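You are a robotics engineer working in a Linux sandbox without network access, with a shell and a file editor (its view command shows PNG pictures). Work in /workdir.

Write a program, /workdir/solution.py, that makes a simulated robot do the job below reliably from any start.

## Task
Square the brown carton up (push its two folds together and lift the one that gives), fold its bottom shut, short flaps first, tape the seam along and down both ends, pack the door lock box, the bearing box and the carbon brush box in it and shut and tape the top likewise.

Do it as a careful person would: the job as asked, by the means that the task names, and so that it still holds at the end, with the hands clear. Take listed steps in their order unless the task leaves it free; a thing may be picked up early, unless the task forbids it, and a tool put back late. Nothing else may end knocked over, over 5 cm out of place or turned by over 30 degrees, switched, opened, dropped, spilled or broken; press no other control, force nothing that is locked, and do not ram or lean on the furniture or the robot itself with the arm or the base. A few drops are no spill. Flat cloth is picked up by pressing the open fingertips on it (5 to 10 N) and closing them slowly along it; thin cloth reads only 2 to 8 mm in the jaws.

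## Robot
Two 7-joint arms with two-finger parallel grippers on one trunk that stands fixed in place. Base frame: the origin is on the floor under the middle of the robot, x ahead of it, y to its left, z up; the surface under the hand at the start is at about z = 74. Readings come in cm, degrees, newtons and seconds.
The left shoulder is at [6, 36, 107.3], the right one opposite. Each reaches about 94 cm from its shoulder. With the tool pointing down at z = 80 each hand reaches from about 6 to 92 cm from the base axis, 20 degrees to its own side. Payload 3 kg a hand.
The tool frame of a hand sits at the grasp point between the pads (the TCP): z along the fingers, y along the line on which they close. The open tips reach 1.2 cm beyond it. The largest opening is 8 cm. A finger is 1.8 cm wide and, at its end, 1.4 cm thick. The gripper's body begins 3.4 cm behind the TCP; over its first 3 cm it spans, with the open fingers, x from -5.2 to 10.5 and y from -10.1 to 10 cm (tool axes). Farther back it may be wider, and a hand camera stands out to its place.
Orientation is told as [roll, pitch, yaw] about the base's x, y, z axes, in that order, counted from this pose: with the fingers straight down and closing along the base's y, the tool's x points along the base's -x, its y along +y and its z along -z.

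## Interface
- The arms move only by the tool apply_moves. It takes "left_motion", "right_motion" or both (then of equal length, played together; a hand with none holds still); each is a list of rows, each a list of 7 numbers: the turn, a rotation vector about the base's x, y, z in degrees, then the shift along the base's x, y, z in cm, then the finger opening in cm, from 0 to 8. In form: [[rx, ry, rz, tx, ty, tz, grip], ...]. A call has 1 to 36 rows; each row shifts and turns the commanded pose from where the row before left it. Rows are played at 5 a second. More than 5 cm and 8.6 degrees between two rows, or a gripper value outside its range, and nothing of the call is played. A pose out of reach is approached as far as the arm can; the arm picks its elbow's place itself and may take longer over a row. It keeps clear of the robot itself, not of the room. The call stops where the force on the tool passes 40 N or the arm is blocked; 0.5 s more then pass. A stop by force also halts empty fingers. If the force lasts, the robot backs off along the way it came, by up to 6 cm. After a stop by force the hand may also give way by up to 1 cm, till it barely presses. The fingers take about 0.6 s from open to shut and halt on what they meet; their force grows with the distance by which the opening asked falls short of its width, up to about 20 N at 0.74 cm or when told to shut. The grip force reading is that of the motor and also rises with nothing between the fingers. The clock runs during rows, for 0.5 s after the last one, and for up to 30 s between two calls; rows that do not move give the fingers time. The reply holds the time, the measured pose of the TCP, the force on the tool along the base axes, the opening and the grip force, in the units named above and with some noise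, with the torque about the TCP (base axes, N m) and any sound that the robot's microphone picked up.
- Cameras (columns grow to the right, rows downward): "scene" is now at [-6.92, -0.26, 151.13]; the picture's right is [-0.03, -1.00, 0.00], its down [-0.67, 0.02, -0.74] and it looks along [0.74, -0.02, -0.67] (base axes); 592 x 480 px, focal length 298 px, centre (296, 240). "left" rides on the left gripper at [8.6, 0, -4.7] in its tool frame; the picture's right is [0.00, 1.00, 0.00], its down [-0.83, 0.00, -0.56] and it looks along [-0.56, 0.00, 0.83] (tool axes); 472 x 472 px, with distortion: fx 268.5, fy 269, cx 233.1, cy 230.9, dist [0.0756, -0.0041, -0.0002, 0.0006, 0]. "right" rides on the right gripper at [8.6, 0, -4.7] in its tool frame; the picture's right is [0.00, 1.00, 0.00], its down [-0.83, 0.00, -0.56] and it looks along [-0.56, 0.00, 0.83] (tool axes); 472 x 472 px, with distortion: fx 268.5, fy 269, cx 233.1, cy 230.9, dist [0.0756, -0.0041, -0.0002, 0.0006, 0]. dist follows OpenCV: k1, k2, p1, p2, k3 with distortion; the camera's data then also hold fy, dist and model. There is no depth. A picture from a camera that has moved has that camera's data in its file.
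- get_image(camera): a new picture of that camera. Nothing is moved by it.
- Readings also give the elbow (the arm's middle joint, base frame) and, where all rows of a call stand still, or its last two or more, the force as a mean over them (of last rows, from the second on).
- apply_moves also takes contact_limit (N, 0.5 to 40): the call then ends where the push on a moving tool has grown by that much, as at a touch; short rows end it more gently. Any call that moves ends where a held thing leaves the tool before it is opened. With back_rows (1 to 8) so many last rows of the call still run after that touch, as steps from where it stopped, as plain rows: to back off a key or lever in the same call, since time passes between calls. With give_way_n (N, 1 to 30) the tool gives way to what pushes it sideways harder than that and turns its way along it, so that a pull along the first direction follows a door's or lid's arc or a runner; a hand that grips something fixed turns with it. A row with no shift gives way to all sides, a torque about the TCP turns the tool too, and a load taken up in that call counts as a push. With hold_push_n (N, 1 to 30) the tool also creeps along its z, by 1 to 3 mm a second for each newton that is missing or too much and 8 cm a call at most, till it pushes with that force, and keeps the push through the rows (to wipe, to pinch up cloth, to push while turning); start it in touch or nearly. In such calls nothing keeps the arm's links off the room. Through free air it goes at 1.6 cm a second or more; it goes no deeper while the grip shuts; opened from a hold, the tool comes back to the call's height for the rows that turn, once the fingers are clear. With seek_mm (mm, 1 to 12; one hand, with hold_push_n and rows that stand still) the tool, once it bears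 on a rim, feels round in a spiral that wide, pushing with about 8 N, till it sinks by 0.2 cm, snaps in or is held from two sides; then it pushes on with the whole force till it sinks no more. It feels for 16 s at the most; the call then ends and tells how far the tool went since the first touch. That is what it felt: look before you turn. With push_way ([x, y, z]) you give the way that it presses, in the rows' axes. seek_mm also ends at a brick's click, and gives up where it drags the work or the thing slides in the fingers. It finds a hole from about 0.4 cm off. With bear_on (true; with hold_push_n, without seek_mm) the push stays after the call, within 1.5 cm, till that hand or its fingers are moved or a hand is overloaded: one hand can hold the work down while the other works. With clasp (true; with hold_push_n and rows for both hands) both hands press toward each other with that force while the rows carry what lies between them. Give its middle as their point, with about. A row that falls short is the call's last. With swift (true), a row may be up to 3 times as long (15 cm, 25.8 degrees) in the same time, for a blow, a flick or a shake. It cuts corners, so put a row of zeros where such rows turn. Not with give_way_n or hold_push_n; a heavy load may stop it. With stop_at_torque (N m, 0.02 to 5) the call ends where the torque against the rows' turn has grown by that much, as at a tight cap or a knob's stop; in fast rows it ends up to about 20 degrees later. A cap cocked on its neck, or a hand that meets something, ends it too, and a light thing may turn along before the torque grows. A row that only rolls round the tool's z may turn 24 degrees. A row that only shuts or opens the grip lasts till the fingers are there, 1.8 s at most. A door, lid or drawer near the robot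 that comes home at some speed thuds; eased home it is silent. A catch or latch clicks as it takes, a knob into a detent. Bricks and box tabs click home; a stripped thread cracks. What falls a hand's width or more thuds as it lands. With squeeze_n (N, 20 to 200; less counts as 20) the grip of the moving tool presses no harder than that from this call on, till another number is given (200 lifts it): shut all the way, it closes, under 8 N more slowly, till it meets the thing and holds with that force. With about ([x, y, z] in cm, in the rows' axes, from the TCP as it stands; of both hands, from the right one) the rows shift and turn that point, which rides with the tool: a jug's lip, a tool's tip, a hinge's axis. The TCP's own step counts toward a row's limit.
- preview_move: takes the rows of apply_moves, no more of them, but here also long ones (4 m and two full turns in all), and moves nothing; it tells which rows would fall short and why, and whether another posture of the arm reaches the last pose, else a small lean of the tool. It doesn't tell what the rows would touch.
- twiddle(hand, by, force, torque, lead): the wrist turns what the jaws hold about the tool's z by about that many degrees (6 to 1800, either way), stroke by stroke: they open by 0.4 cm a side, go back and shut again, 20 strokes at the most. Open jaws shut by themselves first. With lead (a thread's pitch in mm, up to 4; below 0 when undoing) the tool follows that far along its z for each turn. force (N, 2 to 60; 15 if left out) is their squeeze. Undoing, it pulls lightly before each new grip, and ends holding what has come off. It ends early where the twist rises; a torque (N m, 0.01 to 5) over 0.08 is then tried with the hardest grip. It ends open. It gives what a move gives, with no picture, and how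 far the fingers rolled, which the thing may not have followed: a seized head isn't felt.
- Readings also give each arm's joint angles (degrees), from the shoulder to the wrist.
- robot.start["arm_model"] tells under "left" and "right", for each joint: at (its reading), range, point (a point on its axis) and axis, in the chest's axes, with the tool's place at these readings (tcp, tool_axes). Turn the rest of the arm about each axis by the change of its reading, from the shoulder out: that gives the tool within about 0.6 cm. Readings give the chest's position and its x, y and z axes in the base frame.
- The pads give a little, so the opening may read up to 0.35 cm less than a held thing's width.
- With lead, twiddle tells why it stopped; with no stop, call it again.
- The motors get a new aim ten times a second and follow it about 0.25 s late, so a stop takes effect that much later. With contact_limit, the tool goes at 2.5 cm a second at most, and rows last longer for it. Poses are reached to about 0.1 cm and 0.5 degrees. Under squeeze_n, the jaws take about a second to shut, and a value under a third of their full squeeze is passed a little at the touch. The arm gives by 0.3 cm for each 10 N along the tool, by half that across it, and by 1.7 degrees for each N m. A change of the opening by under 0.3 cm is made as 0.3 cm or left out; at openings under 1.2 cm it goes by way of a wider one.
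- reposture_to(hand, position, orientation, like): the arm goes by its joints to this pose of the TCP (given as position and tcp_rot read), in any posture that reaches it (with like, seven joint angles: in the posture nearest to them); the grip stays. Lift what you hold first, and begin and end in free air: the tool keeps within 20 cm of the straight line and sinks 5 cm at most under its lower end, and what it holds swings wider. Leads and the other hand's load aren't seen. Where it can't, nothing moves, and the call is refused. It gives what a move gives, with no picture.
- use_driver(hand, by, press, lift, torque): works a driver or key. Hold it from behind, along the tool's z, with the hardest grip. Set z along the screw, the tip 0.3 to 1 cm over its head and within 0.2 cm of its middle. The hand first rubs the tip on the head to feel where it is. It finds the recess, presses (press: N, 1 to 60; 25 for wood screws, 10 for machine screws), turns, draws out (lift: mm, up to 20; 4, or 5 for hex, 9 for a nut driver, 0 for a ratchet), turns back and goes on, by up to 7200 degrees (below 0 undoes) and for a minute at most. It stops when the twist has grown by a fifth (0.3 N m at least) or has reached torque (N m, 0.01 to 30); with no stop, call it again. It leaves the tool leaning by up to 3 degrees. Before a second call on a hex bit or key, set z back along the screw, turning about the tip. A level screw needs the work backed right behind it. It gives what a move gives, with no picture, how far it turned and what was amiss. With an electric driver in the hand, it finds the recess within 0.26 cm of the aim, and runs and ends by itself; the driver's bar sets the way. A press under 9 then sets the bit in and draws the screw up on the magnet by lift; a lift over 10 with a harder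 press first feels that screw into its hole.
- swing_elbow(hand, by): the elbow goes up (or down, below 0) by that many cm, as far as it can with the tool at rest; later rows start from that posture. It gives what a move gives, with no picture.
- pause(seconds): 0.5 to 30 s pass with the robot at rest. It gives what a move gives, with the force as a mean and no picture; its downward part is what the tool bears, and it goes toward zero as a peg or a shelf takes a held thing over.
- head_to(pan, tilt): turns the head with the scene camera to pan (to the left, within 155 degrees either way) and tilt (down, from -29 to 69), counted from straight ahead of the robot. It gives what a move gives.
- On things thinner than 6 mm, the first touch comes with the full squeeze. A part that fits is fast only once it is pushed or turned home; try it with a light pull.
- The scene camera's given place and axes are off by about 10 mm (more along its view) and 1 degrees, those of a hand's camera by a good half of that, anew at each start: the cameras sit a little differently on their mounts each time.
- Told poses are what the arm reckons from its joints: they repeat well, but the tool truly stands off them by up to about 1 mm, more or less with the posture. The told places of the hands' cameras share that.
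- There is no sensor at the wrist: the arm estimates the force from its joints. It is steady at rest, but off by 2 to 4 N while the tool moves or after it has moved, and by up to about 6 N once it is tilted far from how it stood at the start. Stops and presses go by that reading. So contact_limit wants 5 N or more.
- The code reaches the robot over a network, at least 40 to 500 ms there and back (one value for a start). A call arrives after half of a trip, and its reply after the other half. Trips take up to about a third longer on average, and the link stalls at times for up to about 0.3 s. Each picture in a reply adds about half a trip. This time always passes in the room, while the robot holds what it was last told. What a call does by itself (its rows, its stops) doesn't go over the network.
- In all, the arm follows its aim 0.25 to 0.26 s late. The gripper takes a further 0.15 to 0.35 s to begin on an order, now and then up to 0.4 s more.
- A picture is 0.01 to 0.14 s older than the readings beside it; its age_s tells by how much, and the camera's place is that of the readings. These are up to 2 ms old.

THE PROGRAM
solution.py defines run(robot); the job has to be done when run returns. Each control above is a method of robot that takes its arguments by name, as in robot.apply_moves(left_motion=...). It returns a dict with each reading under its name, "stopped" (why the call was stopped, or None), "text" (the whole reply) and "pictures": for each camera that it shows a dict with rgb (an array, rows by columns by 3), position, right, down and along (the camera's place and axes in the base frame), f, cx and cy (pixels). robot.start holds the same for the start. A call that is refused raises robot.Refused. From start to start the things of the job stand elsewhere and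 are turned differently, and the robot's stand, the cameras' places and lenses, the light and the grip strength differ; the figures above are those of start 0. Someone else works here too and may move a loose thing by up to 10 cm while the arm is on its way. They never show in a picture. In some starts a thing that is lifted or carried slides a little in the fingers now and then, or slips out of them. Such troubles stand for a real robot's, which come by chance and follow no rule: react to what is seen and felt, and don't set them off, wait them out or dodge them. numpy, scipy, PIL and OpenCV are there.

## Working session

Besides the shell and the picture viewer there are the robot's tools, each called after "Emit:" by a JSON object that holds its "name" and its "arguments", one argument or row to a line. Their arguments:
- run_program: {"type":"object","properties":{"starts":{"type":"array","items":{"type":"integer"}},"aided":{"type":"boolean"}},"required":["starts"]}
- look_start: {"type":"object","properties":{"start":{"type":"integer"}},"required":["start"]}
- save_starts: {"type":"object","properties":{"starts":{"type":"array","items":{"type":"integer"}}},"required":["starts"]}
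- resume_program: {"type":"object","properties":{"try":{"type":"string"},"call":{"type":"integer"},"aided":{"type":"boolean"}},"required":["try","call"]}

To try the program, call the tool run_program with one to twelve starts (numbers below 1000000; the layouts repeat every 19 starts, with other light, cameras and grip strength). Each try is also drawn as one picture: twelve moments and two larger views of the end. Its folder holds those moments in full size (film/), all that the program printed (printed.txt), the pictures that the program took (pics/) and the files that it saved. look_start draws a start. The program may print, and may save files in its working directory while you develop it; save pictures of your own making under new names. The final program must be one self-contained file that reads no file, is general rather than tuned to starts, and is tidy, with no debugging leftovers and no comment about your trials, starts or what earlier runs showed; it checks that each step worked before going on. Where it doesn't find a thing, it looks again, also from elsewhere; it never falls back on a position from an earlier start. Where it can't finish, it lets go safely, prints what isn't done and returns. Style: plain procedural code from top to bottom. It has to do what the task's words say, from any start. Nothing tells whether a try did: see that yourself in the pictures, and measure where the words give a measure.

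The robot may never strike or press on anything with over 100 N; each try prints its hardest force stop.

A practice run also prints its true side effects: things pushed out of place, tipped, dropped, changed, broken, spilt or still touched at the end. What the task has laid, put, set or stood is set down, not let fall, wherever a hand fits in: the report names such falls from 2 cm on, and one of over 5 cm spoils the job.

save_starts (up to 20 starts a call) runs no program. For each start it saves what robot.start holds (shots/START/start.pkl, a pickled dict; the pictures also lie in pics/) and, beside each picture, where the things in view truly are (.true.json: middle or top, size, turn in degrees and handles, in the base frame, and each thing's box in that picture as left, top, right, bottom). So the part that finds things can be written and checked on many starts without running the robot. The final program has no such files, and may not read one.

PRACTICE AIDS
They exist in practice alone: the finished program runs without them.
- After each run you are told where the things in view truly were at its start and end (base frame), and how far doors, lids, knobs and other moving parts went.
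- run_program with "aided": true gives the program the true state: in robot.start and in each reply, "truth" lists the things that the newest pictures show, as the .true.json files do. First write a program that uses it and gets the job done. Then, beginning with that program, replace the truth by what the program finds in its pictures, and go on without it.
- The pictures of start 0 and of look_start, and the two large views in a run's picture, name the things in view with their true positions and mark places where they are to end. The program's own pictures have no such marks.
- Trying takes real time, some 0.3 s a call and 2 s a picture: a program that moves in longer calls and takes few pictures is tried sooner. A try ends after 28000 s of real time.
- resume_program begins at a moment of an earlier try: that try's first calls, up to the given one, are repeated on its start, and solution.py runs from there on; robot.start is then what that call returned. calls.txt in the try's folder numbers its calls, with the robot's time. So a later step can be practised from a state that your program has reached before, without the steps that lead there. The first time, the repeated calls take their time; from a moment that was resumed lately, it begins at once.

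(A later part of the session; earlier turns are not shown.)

Emit:
{"name": "run_program", "arguments": {
  "starts": [203,204,205,206,207,208,209,210,211,212]
}}

```text
start 203: the program ran to its end; ended at 799 s after 340 calls; force stops 0; side effects: none; picture: runs/105_start203/film.png
truly, at the start (base frame, cm): brown carton middle [68.4, -7.2, 74.2], turned -89.0 degrees; door lock box middle [60.4, 18.7, 76.0], turned -15.0 degrees; brown carton inside top [64.0, -7.3, 81.3], turned -89.0 degrees; bearing box middle [76.6, 14.8, 75.0], turned 44.0 degrees; carbon brush box middle [83.6, 31.3, 75.3], turned -51.0 degrees; brown carton back bottom flap middle [60.1, -21.4, 75.1], turned to 0.0 degrees (shut 90.0, open 0.0); brown carton back wall middle [68.7, -21.2, 75.1], turned to 178.0 degrees (shut 90.0, open 0.0); brown carton front bottom flap middle [59.8, -7.4, 74.2], turned to 0.0 degrees (shut 90.0, open 0.0); brown carton left bottom flap middle [60.1, -4.4, 74.8], turned to 0.0 degrees (shut 90.0, open 0.0); brown carton left wall middle [68.4, -4.2, 74.8], turned to 2.0 degrees (shut 90.0, open 0.0); brown carton back top flap middle [77.4, -21.1, 75.1], turned to 0.0 degrees (shut 90.0, open 0.0); brown carton front top flap middle [77.1, -7.1, 74.2], turned to 0.0 degrees (shut 90.0, open 0.0); brown carton left top flap middle [76.6, -4.1, 74.8], turned to 0.0 degrees (shut 90.0, open 0.0); red tape gun middle [78.4, -40.1, 76.9], turned 24.0 degrees
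truly, at the end (base frame, cm): brown carton middle [64.1, 9.0, 79.2], turned -1.0 degrees; brown carton front top flap middle [64.0, 5.4, 84.3], turned to 90.3 degrees (shut 90.0, open 0.0); brown carton left top flap middle [57.6, 2.1, 83.9], turned to 90.0 degrees (shut 90.0, open 0.0); brown carton left wall middle [54.0, 2.0, 79.2], turned to 88.0 degrees (shut 90.0, open 0.0)
truly, parts that move: brown carton back bottom flap turns from 90 (shut) to 0 (open) degrees: 0 at the start, 0 to 90.4 on the way, 90 at the end; brown carton back wall turns from 90 (shut) to 0 (open) degrees: 178 at the start, 45 to 178 on the way, 92 at the end; brown carton front bottom flap turns from 90 (shut) to 0 (open) degrees: 0 at the start, 0 to 90.3 on the way, 90.1 at the end; brown carton left bottom flap turns from 90 (shut) to 0 (open) degrees: 0 at the start, 0 to 166.7 on the way, 89.7 at the end; brown carton left wall turns from 90 (shut) to 0 (open) degrees: 2 at the start, 2 to 135 on the way, 88 at the end; brown carton back top flap turns from 90 (shut) to 0 (open) degrees: 0 at the start, -97 to 90.4 on the way, 90.2 at the end; brown carton front top flap turns from 90 (shut) to 0 (open) degrees: 0 at the start, -100.4 to 90.4 on the way, 90.3 at the end; brown carton left top flap turns from 90 (shut) to 0 (open) degrees: 0 at the start, -97.8 to 167.3 on the way, 90 at the end

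start 204: the program ran to its end; ended at 864 s after 378 calls; force stops 0; side effects: none; picture: runs/105_start204/film.png
truly, at the start (base frame, cm): brown carton middle [69.6, -15.4, 74.2], turned -66.0 degrees; door lock box middle [80.2, 3.8, 76.0], turned 89.0 degrees; brown carton inside top [65.6, -17.3, 81.3], turned -66.0 degrees; bearing box middle [55.7, 16.5, 75.0], turned 96.0 degrees; carbon brush box middle [65.2, 5.6, 75.3], turned -100.0 degrees; brown carton front bottom flap middle [61.7, -19.0, 74.2], turned to 0.0 degrees (shut 90.0, open 0.0); brown carton left bottom flap middle [60.9, -16.1, 74.8], turned to 0.0 degrees (shut 90.0, open 0.0); brown carton back bottom flap middle [67.5, -31.7, 75.1], turned to 0.0 degrees (shut 90.0, open 0.0); brown carton left wall middle [68.4, -12.7, 74.8], turned to 2.0 degrees (shut 90.0, open 0.0); brown carton back wall middle [75.4, -28.2, 75.1], turned to 178.0 degrees (shut 90.0, open 0.0); brown carton left top flap middle [75.9, -9.3, 74.8], turned to 0.0 degrees (shut 90.0, open 0.0); brown carton front top flap middle [77.5, -11.9, 74.2], turned to 0.0 degrees (shut 90.0, open 0.0); brown carton back top flap middle [83.2, -24.7, 75.1], turned to 0.0 degrees (shut 90.0, open 0.0)
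truly, at the end (base frame, cm): brown carton middle [63.8, -2.3, 79.2], turned 0.0 degrees; brown carton back top flap middle [64.2, -13.1, 84.3], turned to 90.2 degrees (shut 90.0, open 0.0)
truly, parts that move: brown carton front bottom flap turns from 90 (shut) to 0 (open) degrees: 0 at the start, -0.1 to 90.3 on the way, 90 at the end; brown carton left bottom flap turns from 90 (shut) to 0 (open) degrees: 0 at the start, 0 to 166.4 on the way, 89.7 at the end; brown carton back bottom flap turns from 90 (shut) to 0 (open) degrees: 0 at the start, 0 to 90.3 on the way, 90 at the end; brown carton left wall turns from 90 (shut) to 0 (open) degrees: 2 at the start, 2 to 135 on the way, 87.8 at the end; brown carton back wall turns from 90 (shut) to 0 (open) degrees: 178 at the start, 45 to 178 on the way, 92.2 at the end; brown carton left top flap turns from 90 (shut) to 0 (open) degrees: 0 at the start, -97.9 to 166.1 on the way, 90 at the end; brown carton front top flap turns from 90 (shut) to 0 (open) degrees: 0 at the start, -100.3 to 90.4 on the way, 90.3 at the end; brown carton back top flap turns from 90 (shut) to 0 (open) degrees: 0 at the start, -98.2 to 90.3 on the way, 90.2 at the end

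start 205: the program ran to its end; ended at 843 s after 350 calls; force stops 0; side effects: none; picture: runs/105_start205/film.png
truly, at the start (base frame, cm): brown carton middle [72.9, -14.0, 74.2], turned -118.0 degrees; door lock box middle [78.6, 14.5, 76.0], turned -93.0 degrees; brown carton inside top [68.9, -11.9, 81.3], turned -118.0 degrees; bearing box middle [56.9, 5.0, 75.0], turned -28.0 degrees; carbon brush box middle [73.2, 26.8, 75.3], turned -133.0 degrees; brown carton right bottom flap middle [57.7, -25.2, 74.4], turned to -0.0 degrees (shut 90.0, open 0.0); brown carton back bottom flap middle [58.7, -22.3, 75.1], turned to 0.0 degrees (shut 90.0, open 0.0); brown carton back wall middle [66.4, -26.3, 75.1], turned to 178.0 degrees (shut 90.0, open 0.0); brown carton back top flap middle [74.0, -30.4, 75.1], turned to 0.0 degrees (shut 90.0, open 0.0); brown carton front bottom flap middle [65.2, -9.9, 74.2], turned to 0.0 degrees (shut 90.0, open 0.0); brown carton left bottom flap middle [67.0, -7.5, 74.8], turned to 0.0 degrees (shut 90.0, open 0.0); brown carton left wall middle [74.3, -11.3, 74.8], turned to 2.0 degrees (shut 90.0, open 0.0); brown carton front top flap middle [80.5, -18.0, 74.2], turned to 0.0 degrees (shut 90.0, open 0.0); brown carton left top flap middle [81.6, -15.1, 74.8], turned to 0.0 degrees (shut 90.0, open 0.0)
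truly, at the end (base frame, cm): brown carton middle [63.9, 1.5, 79.2], turned -1.0 degrees
truly, parts that move: brown carton right bottom flap turns from 90 (shut) to 0 (open) degrees: -0 at the start, -0 to 168.1 on the way, 89.7 at the end; brown carton back bottom flap turns from 90 (shut) to 0 (open) degrees: 0 at the start, 0 to 90.4 on the way, 90 at the end; brown carton back wall turns from 90 (shut) to 0 (open) degrees: 178 at the start, 45 to 178 on the way, 92 at the end; brown carton back top flap turns from 90 (shut) to 0 (open) degrees: 0 at the start, -97 to 90.4 on the way, 90.2 at the end; brown carton front bottom flap turns from 90 (shut) to 0 (open) degrees: 0 at the start, -0.2 to 90.3 on the way, 90 at the end; brown carton left bottom flap turns from 90 (shut) to 0 (open) degrees: 0 at the start, 0 to 168.3 on the way, 89.7 at the end; brown carton left wall turns from 90 (shut) to 0 (open) degrees: 2 at the start, 2 to 135 on the way, 88 at the end; brown carton front top flap turns from 90 (shut) to 0 (open) degrees: 0 at the start, -101.1 to 90.4 on the way, 90.3 at the end
a held thing slipped from the fingers

start 206: the program ran to its end; ended at 900 s after 395 calls; force stops 0; side effects: none; picture: runs/105_start206/film.png
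truly, at the start (base frame, cm): brown carton middle [69.6, -18.4, 74.2], turned -51.0 degrees; door lock box middle [62.8, -0.8, 76.0], turned -179.0 degrees; brown carton inside top [66.2, -21.3, 81.3], turned -51.0 degrees; bearing box middle [73.0, -0.2, 75.0], turned 3.0 degrees; carbon brush box middle [67.3, 14.2, 75.3], turned -37.0 degrees; brown carton left bottom flap middle [61.3, -21.3, 74.8], turned to 0.0 degrees (shut 90.0, open 0.0); brown carton front bottom flap middle [63.0, -23.9, 74.2], turned to 0.0 degrees (shut 90.0, open 0.0); brown carton left wall middle [67.7, -16.1, 74.8], turned to 2.0 degrees (shut 90.0, open 0.0); brown carton back bottom flap middle [71.9, -34.7, 75.1], turned to 0.0 degrees (shut 90.0, open 0.0); brown carton left top flap middle [74.1, -10.9, 74.8], turned to 0.0 degrees (shut 90.0, open 0.0); brown carton back wall middle [78.5, -29.2, 75.1], turned to 178.0 degrees (shut 90.0, open 0.0); brown carton front top flap middle [76.3, -12.9, 74.2], turned to 0.0 degrees (shut 90.0, open 0.0)
truly, at the end (base frame, cm): brown carton middle [63.8, -2.4, 79.2], turned 0.0 degrees; brown carton back top flap middle [64.3, -13.2, 84.3], turned to 90.2 degrees (shut 90.0, open 0.0)
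truly, parts that move: brown carton left bottom flap turns from 90 (shut) to 0 (open) degrees: 0 at the start, 0 to 166.7 on the way, 89.7 at the end; brown carton front bottom flap turns from 90 (shut) to 0 (open) degrees: 0 at the start, 0 to 90.3 on the way, 90 at the end; brown carton left wall turns from 90 (shut) to 0 (open) degrees: 2 at the start, 2 to 135 on the way, 87.8 at the end; brown carton back bottom flap turns from 90 (shut) to 0 (open) degrees: 0 at the start, 0 to 90.4 on the way, 90 at the end; brown carton left top flap turns from 90 (shut) to 0 (open) degrees: 0 at the start, -98.8 to 166 on the way, 90 at the end; brown carton back wall turns from 90 (shut) to 0 (open) degrees: 178 at the start, 45 to 178 on the way, 92.2 at the end; brown carton front top flap turns from 90 (shut) to 0 (open) degrees: 0 at the start, -100.7 to 90.3 on the way, 90.3 at the end; brown carton back top flap turns from 90 (shut) to 0 (open) degrees: 0 at the start, -96.9 to 90.4 on the way, 90.2 at the end
the tape did not stick

start 207: the program ran to its end; ended at 821 s after 348 calls; force stops 0; side effects: none; picture: runs/105_start207/film.png
truly, at the start (base frame, cm): brown carton middle [75.6, -16.2, 74.2], turned -123.0 degrees; door lock box middle [68.1, 13.5, 76.0], turned -76.0 degrees; brown carton inside top [71.8, -13.8, 81.3], turned -123.0 degrees; bearing box middle [65.8, 1.3, 75.0], turned -97.0 degrees; carbon brush box middle [87.4, 8.9, 75.3], turned 104.0 degrees; brown carton back bottom flap middle [60.7, -23.2, 75.1], turned to 0.0 degrees (shut 90.0, open 0.0); brown carton back wall middle [67.9, -27.9, 75.1], turned to 178.0 degrees (shut 90.0, open 0.0); brown carton front bottom flap middle [68.4, -11.5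, 74.2], turned to 0.0 degrees (shut 90.0, open 0.0); brown carton left bottom flap middle [70.3, -9.2, 74.8], turned to 0.0 degrees (shut 90.0, open 0.0); brown carton back top flap middle [75.1, -32.7, 75.1], turned to 0.0 degrees (shut 90.0, open 0.0); brown carton left wall middle [77.2, -13.7, 74.8], turned to 2.0 degrees (shut 90.0, open 0.0)
truly, at the end (base frame, cm): brown carton middle [68.5, 1.2, 79.2], turned -1.0 degrees
truly, parts that move: brown carton back bottom flap turns from 90 (shut) to 0 (open) degrees: 0 at the start, 0 to 90.4 on the way, 90 at the end; brown carton back wall turns from 90 (shut) to 0 (open) degrees: 178 at the start, 45 to 178 on the way, 92.1 at the end; brown carton front bottom flap turns from 90 (shut) to 0 (open) degrees: 0 at the start, -0.1 to 90.3 on the way, 90 at the end; brown carton left bottom flap turns from 90 (shut) to 0 (open) degrees: 0 at the start, 0 to 167.1 on the way, 89.7 at the end; brown carton back top flap turns from 90 (shut) to 0 (open) degrees: 0 at the start, -100.2 to 90.3 on the way, 90.2 at the end; brown carton left wall turns from 90 (shut) to 0 (open) degrees: 2 at the start, 2 to 135 on the way, 87.9 at the end; brown carton front top flap turns from 90 (shut) to 0 (open) degrees: 0 at the start, -96.7 to 90.4 on the way, 90.3 at the end; brown carton left top flap turns from 90 (shut) to 0 (open) degrees: 0 at the start, -99.6 to 165.9 on the way, 90 at the end

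start 208: the program ran to its end; ended at 921 s after 354 calls; force stops 0; side effects: none; picture: runs/105_start208/film.png
truly, at the start (base frame, cm): brown carton middle [74.1, -21.1, 74.2], turned -103.0 degrees; door lock box middle [78.8, -1.9, 76.0], turned -66.0 degrees; brown carton inside top [69.7, -20.1, 81.3], turned -103.0 degrees; bearing box middle [64.4, 15.0, 75.0], turned 71.0 degrees; carbon brush box middle [58.7, -0.1, 75.3], turned 49.0 degrees; brown carton back bottom flap middle [62.5, -32.7, 75.1], turned to 0.0 degrees (shut 90.0, open 0.0); brown carton front bottom flap middle [65.7, -19.1, 74.2], turned to 0.0 degrees (shut 90.0, open 0.0); brown carton back wall middle [70.9, -34.7, 75.1], turned to 178.0 degrees (shut 90.0, open 0.0); brown carton left bottom flap middle [66.8, -16.3, 74.8], turned to 0.0 degrees (shut 90.0, open 0.0); brown carton left wall middle [74.8, -18.2, 74.8], turned to 2.0 degrees (shut 90.0, open 0.0)
truly, at the end (base frame, cm): brown carton middle [63.7, -7.3, 79.2], turned 0.0 degrees; brown carton back top flap middle [64.3, -18.1, 84.3], turned to 90.2 degrees (shut 90.0, open 0.0); brown carton left top flap middle [57.4, -14.3, 83.9], turned to 90.1 degrees (shut 90.0, open 0.0); brown carton back wall middle [64.3, -21.6, 79.2], turned to 92.6 degrees (shut 90.0, open 0.0); brown carton left wall middle [53.8, -14.5, 79.2], turned to 87.3 degrees (shut 90.0, open 0.0)
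truly, parts that move: brown carton back bottom flap turns from 90 (shut) to 0 (open) degrees: 0 at the start, 0 to 90.4 on the way, 90 at the end; brown carton front bottom flap turns from 90 (shut) to 0 (open) degrees: 0 at the start, 0 to 90.3 on the way, 90 at the end; brown carton back wall turns from 90 (shut) to 0 (open) degrees: 178 at the start, 45 to 178 on the way, 92.6 at the end; brown carton left bottom flap turns from 90 (shut) to 0 (open) degrees: 0 at the start, 0 to 165.7 on the way, 89.7 at the end; brown carton left wall turns from 90 (shut) to 0 (open) degrees: 2 at the start, 2 to 135 on the way, 87.3 at the end; brown carton back top flap turns from 90 (shut) to 0 (open) degrees: 0 at the start, -99.4 to 90.4 on the way, 90.2 at the end; brown carton front top flap turns from 90 (shut) to 0 (open) degrees: 0 at the start, -97.5 to 90.4 on the way, 90.3 at the end; brown carton left top flap turns from 90 (shut) to 0 (open) degrees: 0 at the start, -99.2 to 167 on the way, 90.1 at the end
the flat carton has moved

start 209: the program ran to its end; ended at 740 s after 339 calls; force stops 0; side effects: none; picture: runs/105_start209/film.png
truly, at the start (base frame, cm): brown carton middle [72.6, -25.1, 74.2], turned -67.0 degrees; door lock box middle [61.1, -6.4, 76.0], turned 73.0 degrees; brown carton inside top [68.5, -26.8, 81.3], turned -67.0 degrees; bearing box middle [73.2, -2.5, 75.0], turned 52.0 degrees; carbon brush box middle [78.8, 14.0, 75.3], turned 53.0 degrees; brown carton left bottom flap middle [63.9, -25.5, 74.8], turned to 0.0 degrees (shut 90.0, open 0.0); brown carton front bottom flap middle [64.7, -28.4, 74.2], turned to 0.0 degrees (shut 90.0, open 0.0); brown carton back bottom flap middle [70.1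, -41.3, 75.1], turned to 0.0 degrees (shut 90.0, open 0.0); brown carton left wall middle [71.5, -22.3, 74.8], turned to 2.0 degrees (shut 90.0, open 0.0); brown carton right bottom flap middle [71.7, -43.9, 74.4], turned to -0.0 degrees (shut 90.0, open 0.0); brown carton back wall middle [78.1, -37.9, 75.1], turned to 178.0 degrees (shut 90.0, open 0.0); brown carton left top flap middle [79.1, -19.1, 74.8], turned to 0.0 degrees (shut 90.0, open 0.0); brown carton front top flap middle [80.6, -21.7, 74.2], turned to 0.0 degrees (shut 90.0, open 0.0); brown carton back top flap middle [86.0, -34.6, 75.1], turned to 0.0 degrees (shut 90.0, open 0.0); red tape gun middle [76.8, -58.2, 76.9], turned -11.0 degrees
truly, at the end (base frame, cm): brown carton middle [68.6, -7.6, 79.2], turned 0.0 degrees; brown carton left top flap middle [62.2, -14.7, 83.9], turned to 90.0 degrees (shut 90.0, open 0.0); brown carton back top flap middle [69.1, -18.4, 84.3], turned to 90.2 degrees (shut 90.0, open 0.0); brown carton left wall middle [58.7, -14.8, 79.2], turned to 88.2 degrees (shut 90.0, open 0.0); brown carton back wall middle [69.1, -22.0, 79.2], turned to 91.8 degrees (shut 90.0, open 0.0)
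truly, parts that move: brown carton left bottom flap turns from 90 (shut) to 0 (open) degrees: 0 at the start, 0 to 166.2 on the way, 89.7 at the end; brown carton front bottom flap turns from 90 (shut) to 0 (open) degrees: 0 at the start, -0.1 to 90.3 on the way, 90 at the end; brown carton back bottom flap turns from 90 (shut) to 0 (open) degrees: 0 at the start, 0 to 90.4 on the way, 90 at the end; brown carton left wall turns from 90 (shut) to 0 (open) degrees: 2 at the start, 2 to 135 on the way, 88.2 at the end; brown carton right bottom flap turns from 90 (shut) to 0 (open) degrees: -0 at the start, -0 to 165.9 on the way, 89.7 at the end; brown carton back wall turns from 90 (shut) to 0 (open) degrees: 178 at the start, 45 to 178 on the way, 91.8 at the end; brown carton left top flap turns from 90 (shut) to 0 (open) degrees: 0 at the start, -98.2 to 167.2 on the way, 90 at the end; brown carton front top flap turns from 90 (shut) to 0 (open) degrees: 0 at the start, -101.3 to 90.4 on the way, 90.3 at the end

start 210: the program ran to its end; ended at 808 s after 356 calls; force stops 0; side effects: none; picture: runs/105_start210/film.png
truly, at the start (base frame, cm): brown carton middle [74.6, -22.9, 74.2], turned -88.0 degrees; door lock box middle [69.8, 0.4, 76.0], turned 147.0 degrees; brown carton inside top [70.1, -23.1, 81.3], turned -88.0 degrees; bearing box middle [81.5, -4.0, 75.0], turned 77.0 degrees; carbon brush box middle [77.6, 13.4, 75.3], turned -85.0 degrees; brown carton back bottom flap middle [66.5, -37.3, 75.1], turned to 0.0 degrees (shut 90.0, open 0.0); brown carton front bottom flap middle [66.0, -23.3, 74.2], turned to 0.0 degrees (shut 90.0, open 0.0); brown carton left bottom flap middle [66.2, -20.3, 74.8], turned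 to 0.0 degrees (shut 90.0, open 0.0); brown carton back wall middle [75.2, -36.9, 75.1], turned to 178.0 degrees (shut 90.0, open 0.0); brown carton left wall middle [74.5, -19.9, 74.8], turned to 2.0 degrees (shut 90.0, open 0.0); brown carton back top flap middle [83.8, -36.6, 75.1], turned to 0.0 degrees (shut 90.0, open 0.0); brown carton front top flap middle [83.2, -22.6, 74.2], turned to 0.0 degrees (shut 90.0, open 0.0); brown carton left top flap middle [82.7, -19.6, 74.8], turned to 0.0 degrees (shut 90.0, open 0.0); red tape gun middle [81.2, -56.2, 76.9], turned 26.0 degrees
truly, at the end (base frame, cm): brown carton middle [64.1, -2.5, 79.2], turned -1.0 degrees; brown carton back top flap middle [64.4, -13.3, 84.3], turned to 90.2 degrees (shut 90.0, open 0.0)
truly, parts that move: brown carton back bottom flap turns from 90 (shut) to 0 (open) degrees: 0 at the start, 0 to 90.4 on the way, 90.1 at the end; brown carton front bottom flap turns from 90 (shut) to 0 (open) degrees: 0 at the start, -0.1 to 90.3 on the way, 90.1 at the end; brown carton left bottom flap turns from 90 (shut) to 0 (open) degrees: 0 at the start, 0 to 165.9 on the way, 89.7 at the end; brown carton back wall turns from 90 (shut) to 0 (open) degrees: 178 at the start, 45 to 178 on the way, 92.2 at the end; brown carton left wall turns from 90 (shut) to 0 (open) degrees: 2 at the start, 2 to 135 on the way, 87.8 at the end; brown carton back top flap turns from 90 (shut) to 0 (open) degrees: 0 at the start, -99.8 to 90.3 on the way, 90.2 at the end; brown carton front top flap turns from 90 (shut) to 0 (open) degrees: 0 at the start, -98.5 to 90.4 on the way, 90.3 at the end; brown carton left top flap turns from 90 (shut) to 0 (open) degrees: 0 at the start, -101.4 to 166.7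 on the way, 90 at the end

start 211: the program ran to its end; ended at 1174 s after 457 calls; force stops 0; side effects: none; picture: runs/105_start211/film.png
truly, at the start (base frame, cm): brown carton middle [63.7, -15.4, 74.2], turned -93.0 degrees; door lock box middle [65.0, 3.3, 76.0], turned -115.0 degrees; brown carton inside top [59.3, -15.1, 81.3], turned -93.0 degrees; bearing box middle [81.3, 19.5, 75.0], turned 3.0 degrees; carbon brush box middle [67.5, 20.8, 75.3], turned -14.0 degrees; brown carton back wall middle [63.0, -29.3, 75.1], turned to 178.0 degrees (shut 90.0, open 0.0); brown carton back bottom flap middle [54.4, -28.9, 75.1], turned to 0.0 degrees (shut 90.0, open 0.0); brown carton back top flap middle [71.7, -29.8, 75.1], turned to 0.0 degrees (shut 90.0, open 0.0); brown carton front bottom flap middle [55.1, -14.9, 74.2], turned to 0.0 degrees (shut 90.0, open 0.0); brown carton left wall middle [63.9, -12.4, 74.8], turned to 2.0 degrees (shut 90.0, open 0.0); brown carton left bottom flap middle [55.6, -12.0, 74.8], turned to 0.0 degrees (shut 90.0, open 0.0); brown carton front top flap middle [72.3, -15.8, 74.2], turned to 0.0 degrees (shut 90.0, open 0.0); brown carton left top flap middle [72.1, -12.8, 74.8], turned to 0.0 degrees (shut 90.0, open 0.0); red tape gun middle [81.9, -47.8, 76.9], turned 11.0 degrees
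truly, at the end (base frame, cm): brown carton middle [63.9, 1.2, 79.2], turned 0.0 degrees
truly, parts that move: brown carton back wall turns from 90 (shut) to 0 (open) degrees: 178 at the start, 45 to 178 on the way, 92.7 at the end; brown carton back bottom flap turns from 90 (shut) to 0 (open) degrees: 0 at the start, 0 to 90.3 on the way, 90 at the end; brown carton back top flap turns from 90 (shut) to 0 (open) degrees: 0 at the start, -97.8 to 90.3 on the way, 90.2 at the end; brown carton front bottom flap turns from 90 (shut) to 0 (open) degrees: 0 at the start, -0.3 to 90.3 on the way, 90.1 at the end; brown carton left wall turns from 90 (shut) to 0 (open) degrees: 2 at the start, 2 to 135 on the way, 87.3 at the end; brown carton left bottom flap turns from 90 (shut) to 0 (open) degrees: 0 at the start, 0 to 167.8 on the way, 89.7 at the end; brown carton front top flap turns from 90 (shut) to 0 (open) degrees: 0 at the start, -98.5 to 90.3 on the way, 90.3 at the end; brown carton left top flap turns from 90 (shut) to 0 (open) degrees: 0 at the start, -98.5 to 165.5 on the way, 90 at the end
a held thing slipped from the fingers
the tape gun is not to be seen
a held thing slipped from the fingers
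the tape gun is not to be seen

start 212: the program ran to its end; ended at 726 s after 327 calls; force stops 0; side effects: none; picture: runs/105_start212/film.png
truly, at the start (base frame, cm): brown carton middle [73.6, -24.6, 74.2], turned -72.0 degrees; door lock box middle [66.7, -6.9, 76.0], turned 143.0 degrees; brown carton inside top [69.4, -26.0, 81.3], turned -72.0 degrees; bearing box middle [67.5, 18.8, 75.0], turned 105.0 degrees; carbon brush box middle [67.4, 3.8, 75.3], turned -88.0 degrees; brown carton front bottom flap middle [65.4, -27.2, 74.2], turned to 0.0 degrees (shut 90.0, open 0.0); brown carton left bottom flap middle [64.9, -24.2, 74.8], turned to 0.0 degrees (shut 90.0, open 0.0); brown carton back bottom flap middle [69.6, -40.6, 75.1], turned to 0.0 degrees (shut 90.0, open 0.0); brown carton left wall middle [72.7, -21.8, 74.8], turned to 2.0 degrees (shut 90.0, open 0.0); brown carton back wall middle [77.8, -38.0, 75.1], turned to 178.0 degrees (shut 90.0, open 0.0); red tape gun middle [70.5, -57.0, 76.9], turned 12.0 degrees; brown carton left top flap middle [80.6, -19.3, 74.8], turned to 0.0 degrees (shut 90.0, open 0.0); brown carton front top flap middle [81.9, -22.0, 74.2], turned to 0.0 degrees (shut 90.0, open 0.0); brown carton back top flap middle [86.1, -35.4, 75.1], turned to 0.0 degrees (shut 90.0, open 0.0)
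truly, at the end (base frame, cm): brown carton middle [64.1, -6.8, 79.2], turned 0.0 degrees; brown carton back top flap middle [64.4, -17.6, 84.3], turned to 90.2 degrees (shut 90.0, open 0.0); brown carton left top flap middle [57.7, -13.9, 83.9], turned to 90.0 degrees (shut 90.0, open 0.0); brown carton back wall middle [64.4, -21.1, 79.2], turned to 91.2 degrees (shut 90.0, open 0.0); brown carton left wall middle [54.1, -14.0, 79.2], turned to 88.8 degrees (shut 90.0, open 0.0); red tape gun middle [70.6, -56.7, 76.9], turned 12.0 degrees
truly, parts that move: brown carton front bottom flap turns from 90 (shut) to 0 (open) degrees: 0 at the start, 0 to 90.3 on the way, 90 at the end; brown carton left bottom flap turns from 90 (shut) to 0 (open) degrees: 0 at the start, 0 to 165.6 on the way, 89.7 at the end; brown carton back bottom flap turns from 90 (shut) to 0 (open) degrees: 0 at the start, 0 to 90.4 on the way, 90 at the end; brown carton left wall turns from 90 (shut) to 0 (open) degrees: 2 at the start, 2 to 135 on the way, 88.8 at the end; brown carton back wall turns from 90 (shut) to 0 (open) degrees: 178 at the start, 45 to 178 on the way, 91.2 at the end; brown carton left top flap turns from 90 (shut) to 0 (open) degrees: 0 at the start, -101.4 to 166.1 on the way, 90 at the end; brown carton front top flap turns from 90 (shut) to 0 (open) degrees: 0 at the start, -97.2 to 90.4 on the way, 90.3 at the end; brown carton back top flap turns from 90 (shut) to 0 (open) degrees: 0 at the start, -100.7 to 90.3 on the way, 90.2 at the end
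```

```bash
cd /workdir/dev && python ends.py ../runs/105_start20[3-7] && cp /tmp/e.png /tmp/e1.png && python ends.py ../runs/105_start20[89] ../runs/105_start21* && cp /tmp/e.png /tmp/e2.png; cat ends.py
```

```text
# ends.py RUNDIRS: bottom tape, packed boxes, top tape and last frame of final-build runs -> /tmp/e.png
import sys,glob,json,numpy as np,cv2
rows=[]
for d in sys.argv[1:]:
    P=[(f[:-5],json.load(open(f))) for f in sorted(glob.glob(d+'/pics/*.json')) if 'true' not in f]
    ends=[f for f,j in P if f.endswith('right') and abs(j['position'][1])<22 and j['position'][0]<50 and j['along'][0]>0.8]
    packs=[f for f,j in P if f.endswith('left') and abs(j['position'][1])<18 and 100<j['position'][2]<103 and abs(j['right'][1])>0.98 and j['position'][0]>45]
    hi=[f for f in ends if dict(P)[f]['position'][2]>np.mean([dict(P)[g]['position'][2] for g in ends])]
    def g(f,box):
        if f is None: return np.zeros((200,200,3),np.uint8)
        im=cv2.imread(f+'.png')[box[1]:box[3],box[0]:box[2]]; return cv2.resize(im,(200,200),interpolation=cv2.INTER_AREA)
    last=cv2.imread(sorted(glob.glob(d+'/film/*'))[-1])[130:250,240:420]
    row=np.hstack([g(hi[-1] if hi else None,(106,40,366,300)),g(packs[-1] if packs else None,(76,20,396,340)),g(ends[-1] if ends else None,(106,40,366,300)),cv2.resize(last,(300,200),interpolation=cv2.INTER_CUBIC)])
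    cv2.putText(row,d.split('_start')[-1],(4,16),0,0.6,(0,255,255),2); rows.append(row)
if len(rows)%2: rows.append(rows[0]*0)
cv2.imwrite('/tmp/e.png',np.vstack([np.hstack(rows[i:i+2]) for i in range(0,len(rows),2)]))
```

View /tmp/e1.png

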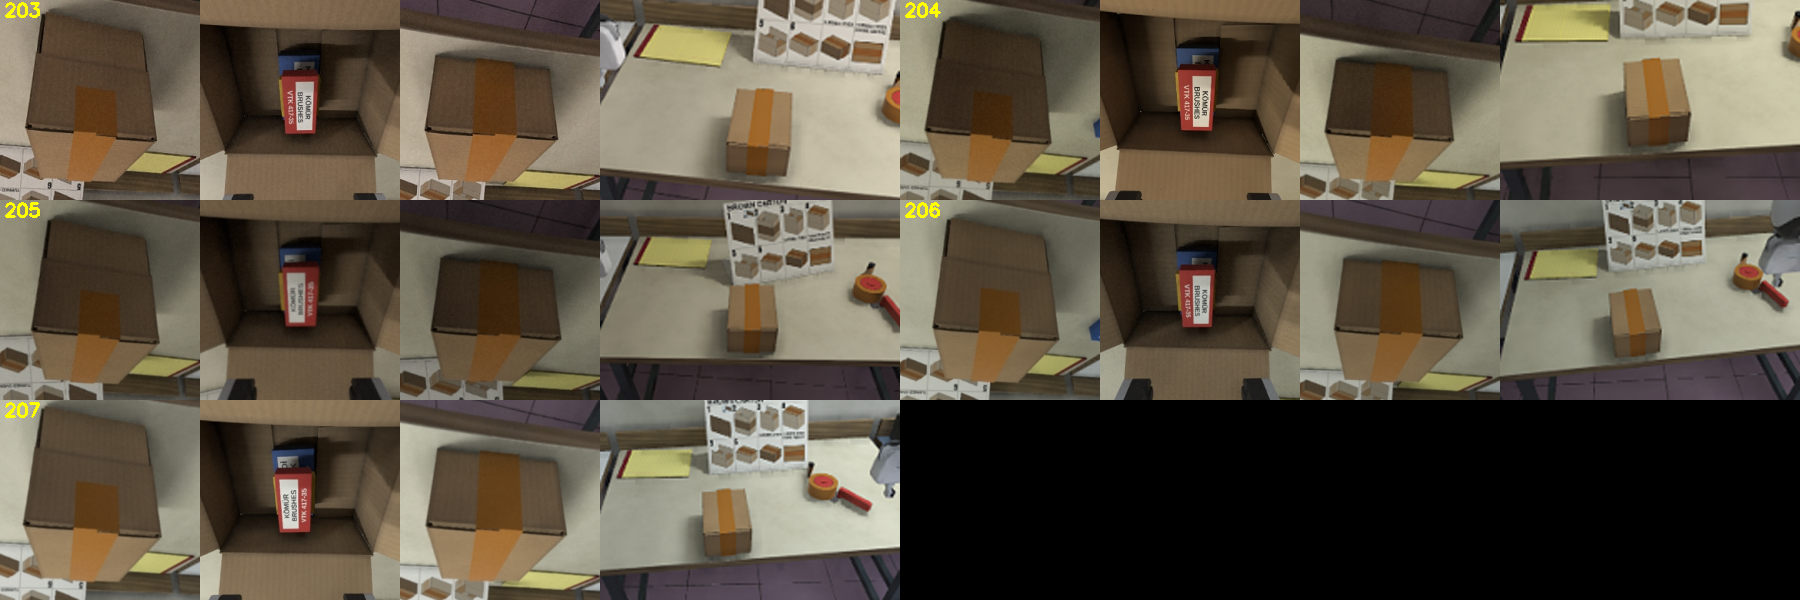

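View /tmp/e2.png

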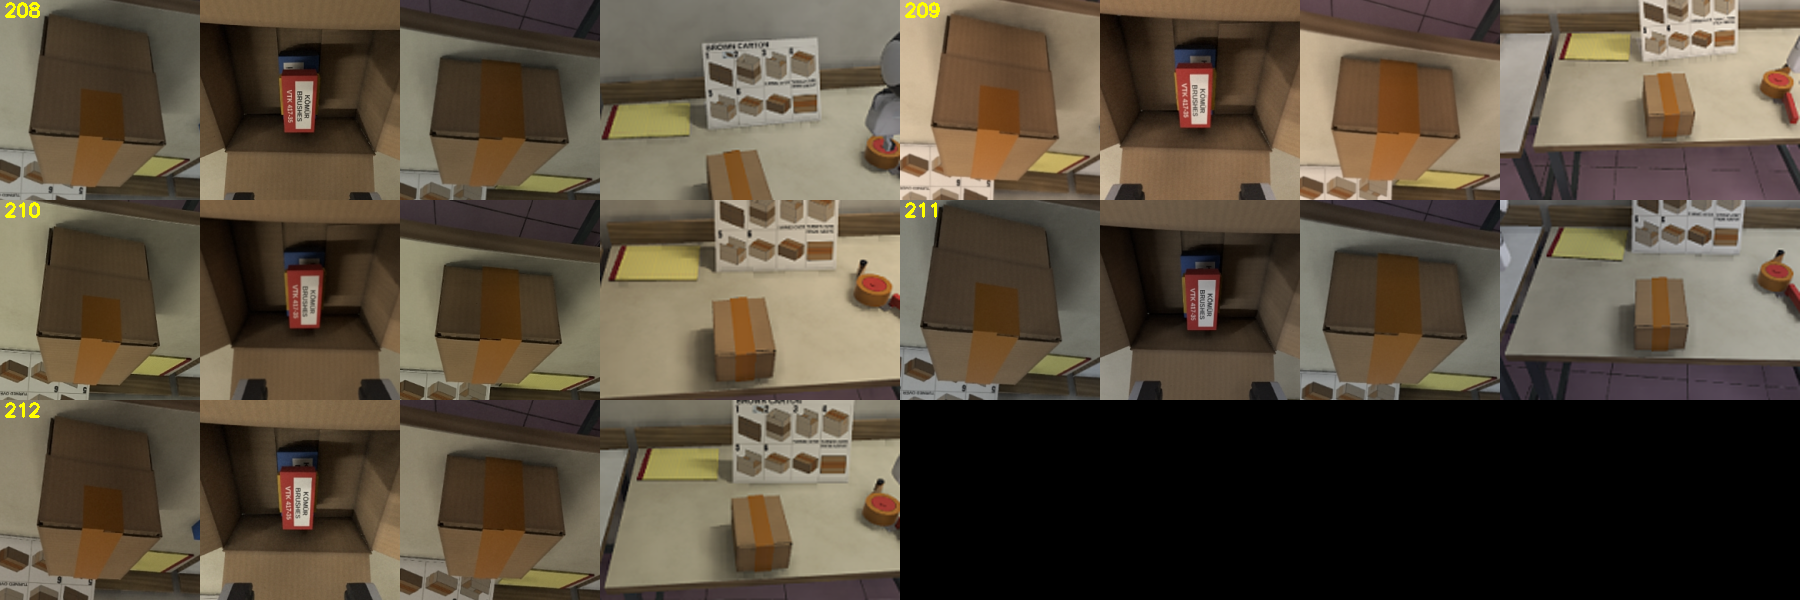

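```bash
cd /workdir/runs; for s in 205 206 208 211; do echo "== $s"; cat 105_start$s/printed.txt; grep -n -i "left the tool\|thud\|stopped" 105_start$s/calls.txt | head -20; done; head -5 105_start211/calls.txt; ls 105_start211 | head
```

```text
== 205
a held thing slipped from the fingers
== 206
the tape did not stick
== 208
the flat carton has moved
== 211
a held thing slipped from the fingers
the tape gun is not to be seen
a held thing slipped from the fingers
the tape gun is not to be seen
1 2.9 s apply_moves
2 3.1 s get_image
3 3.6 s get_image
4 6.4 s apply_moves
5 6.7 s get_image
calls.txt
film
film.png
pics
printed.txt
solution.py
```

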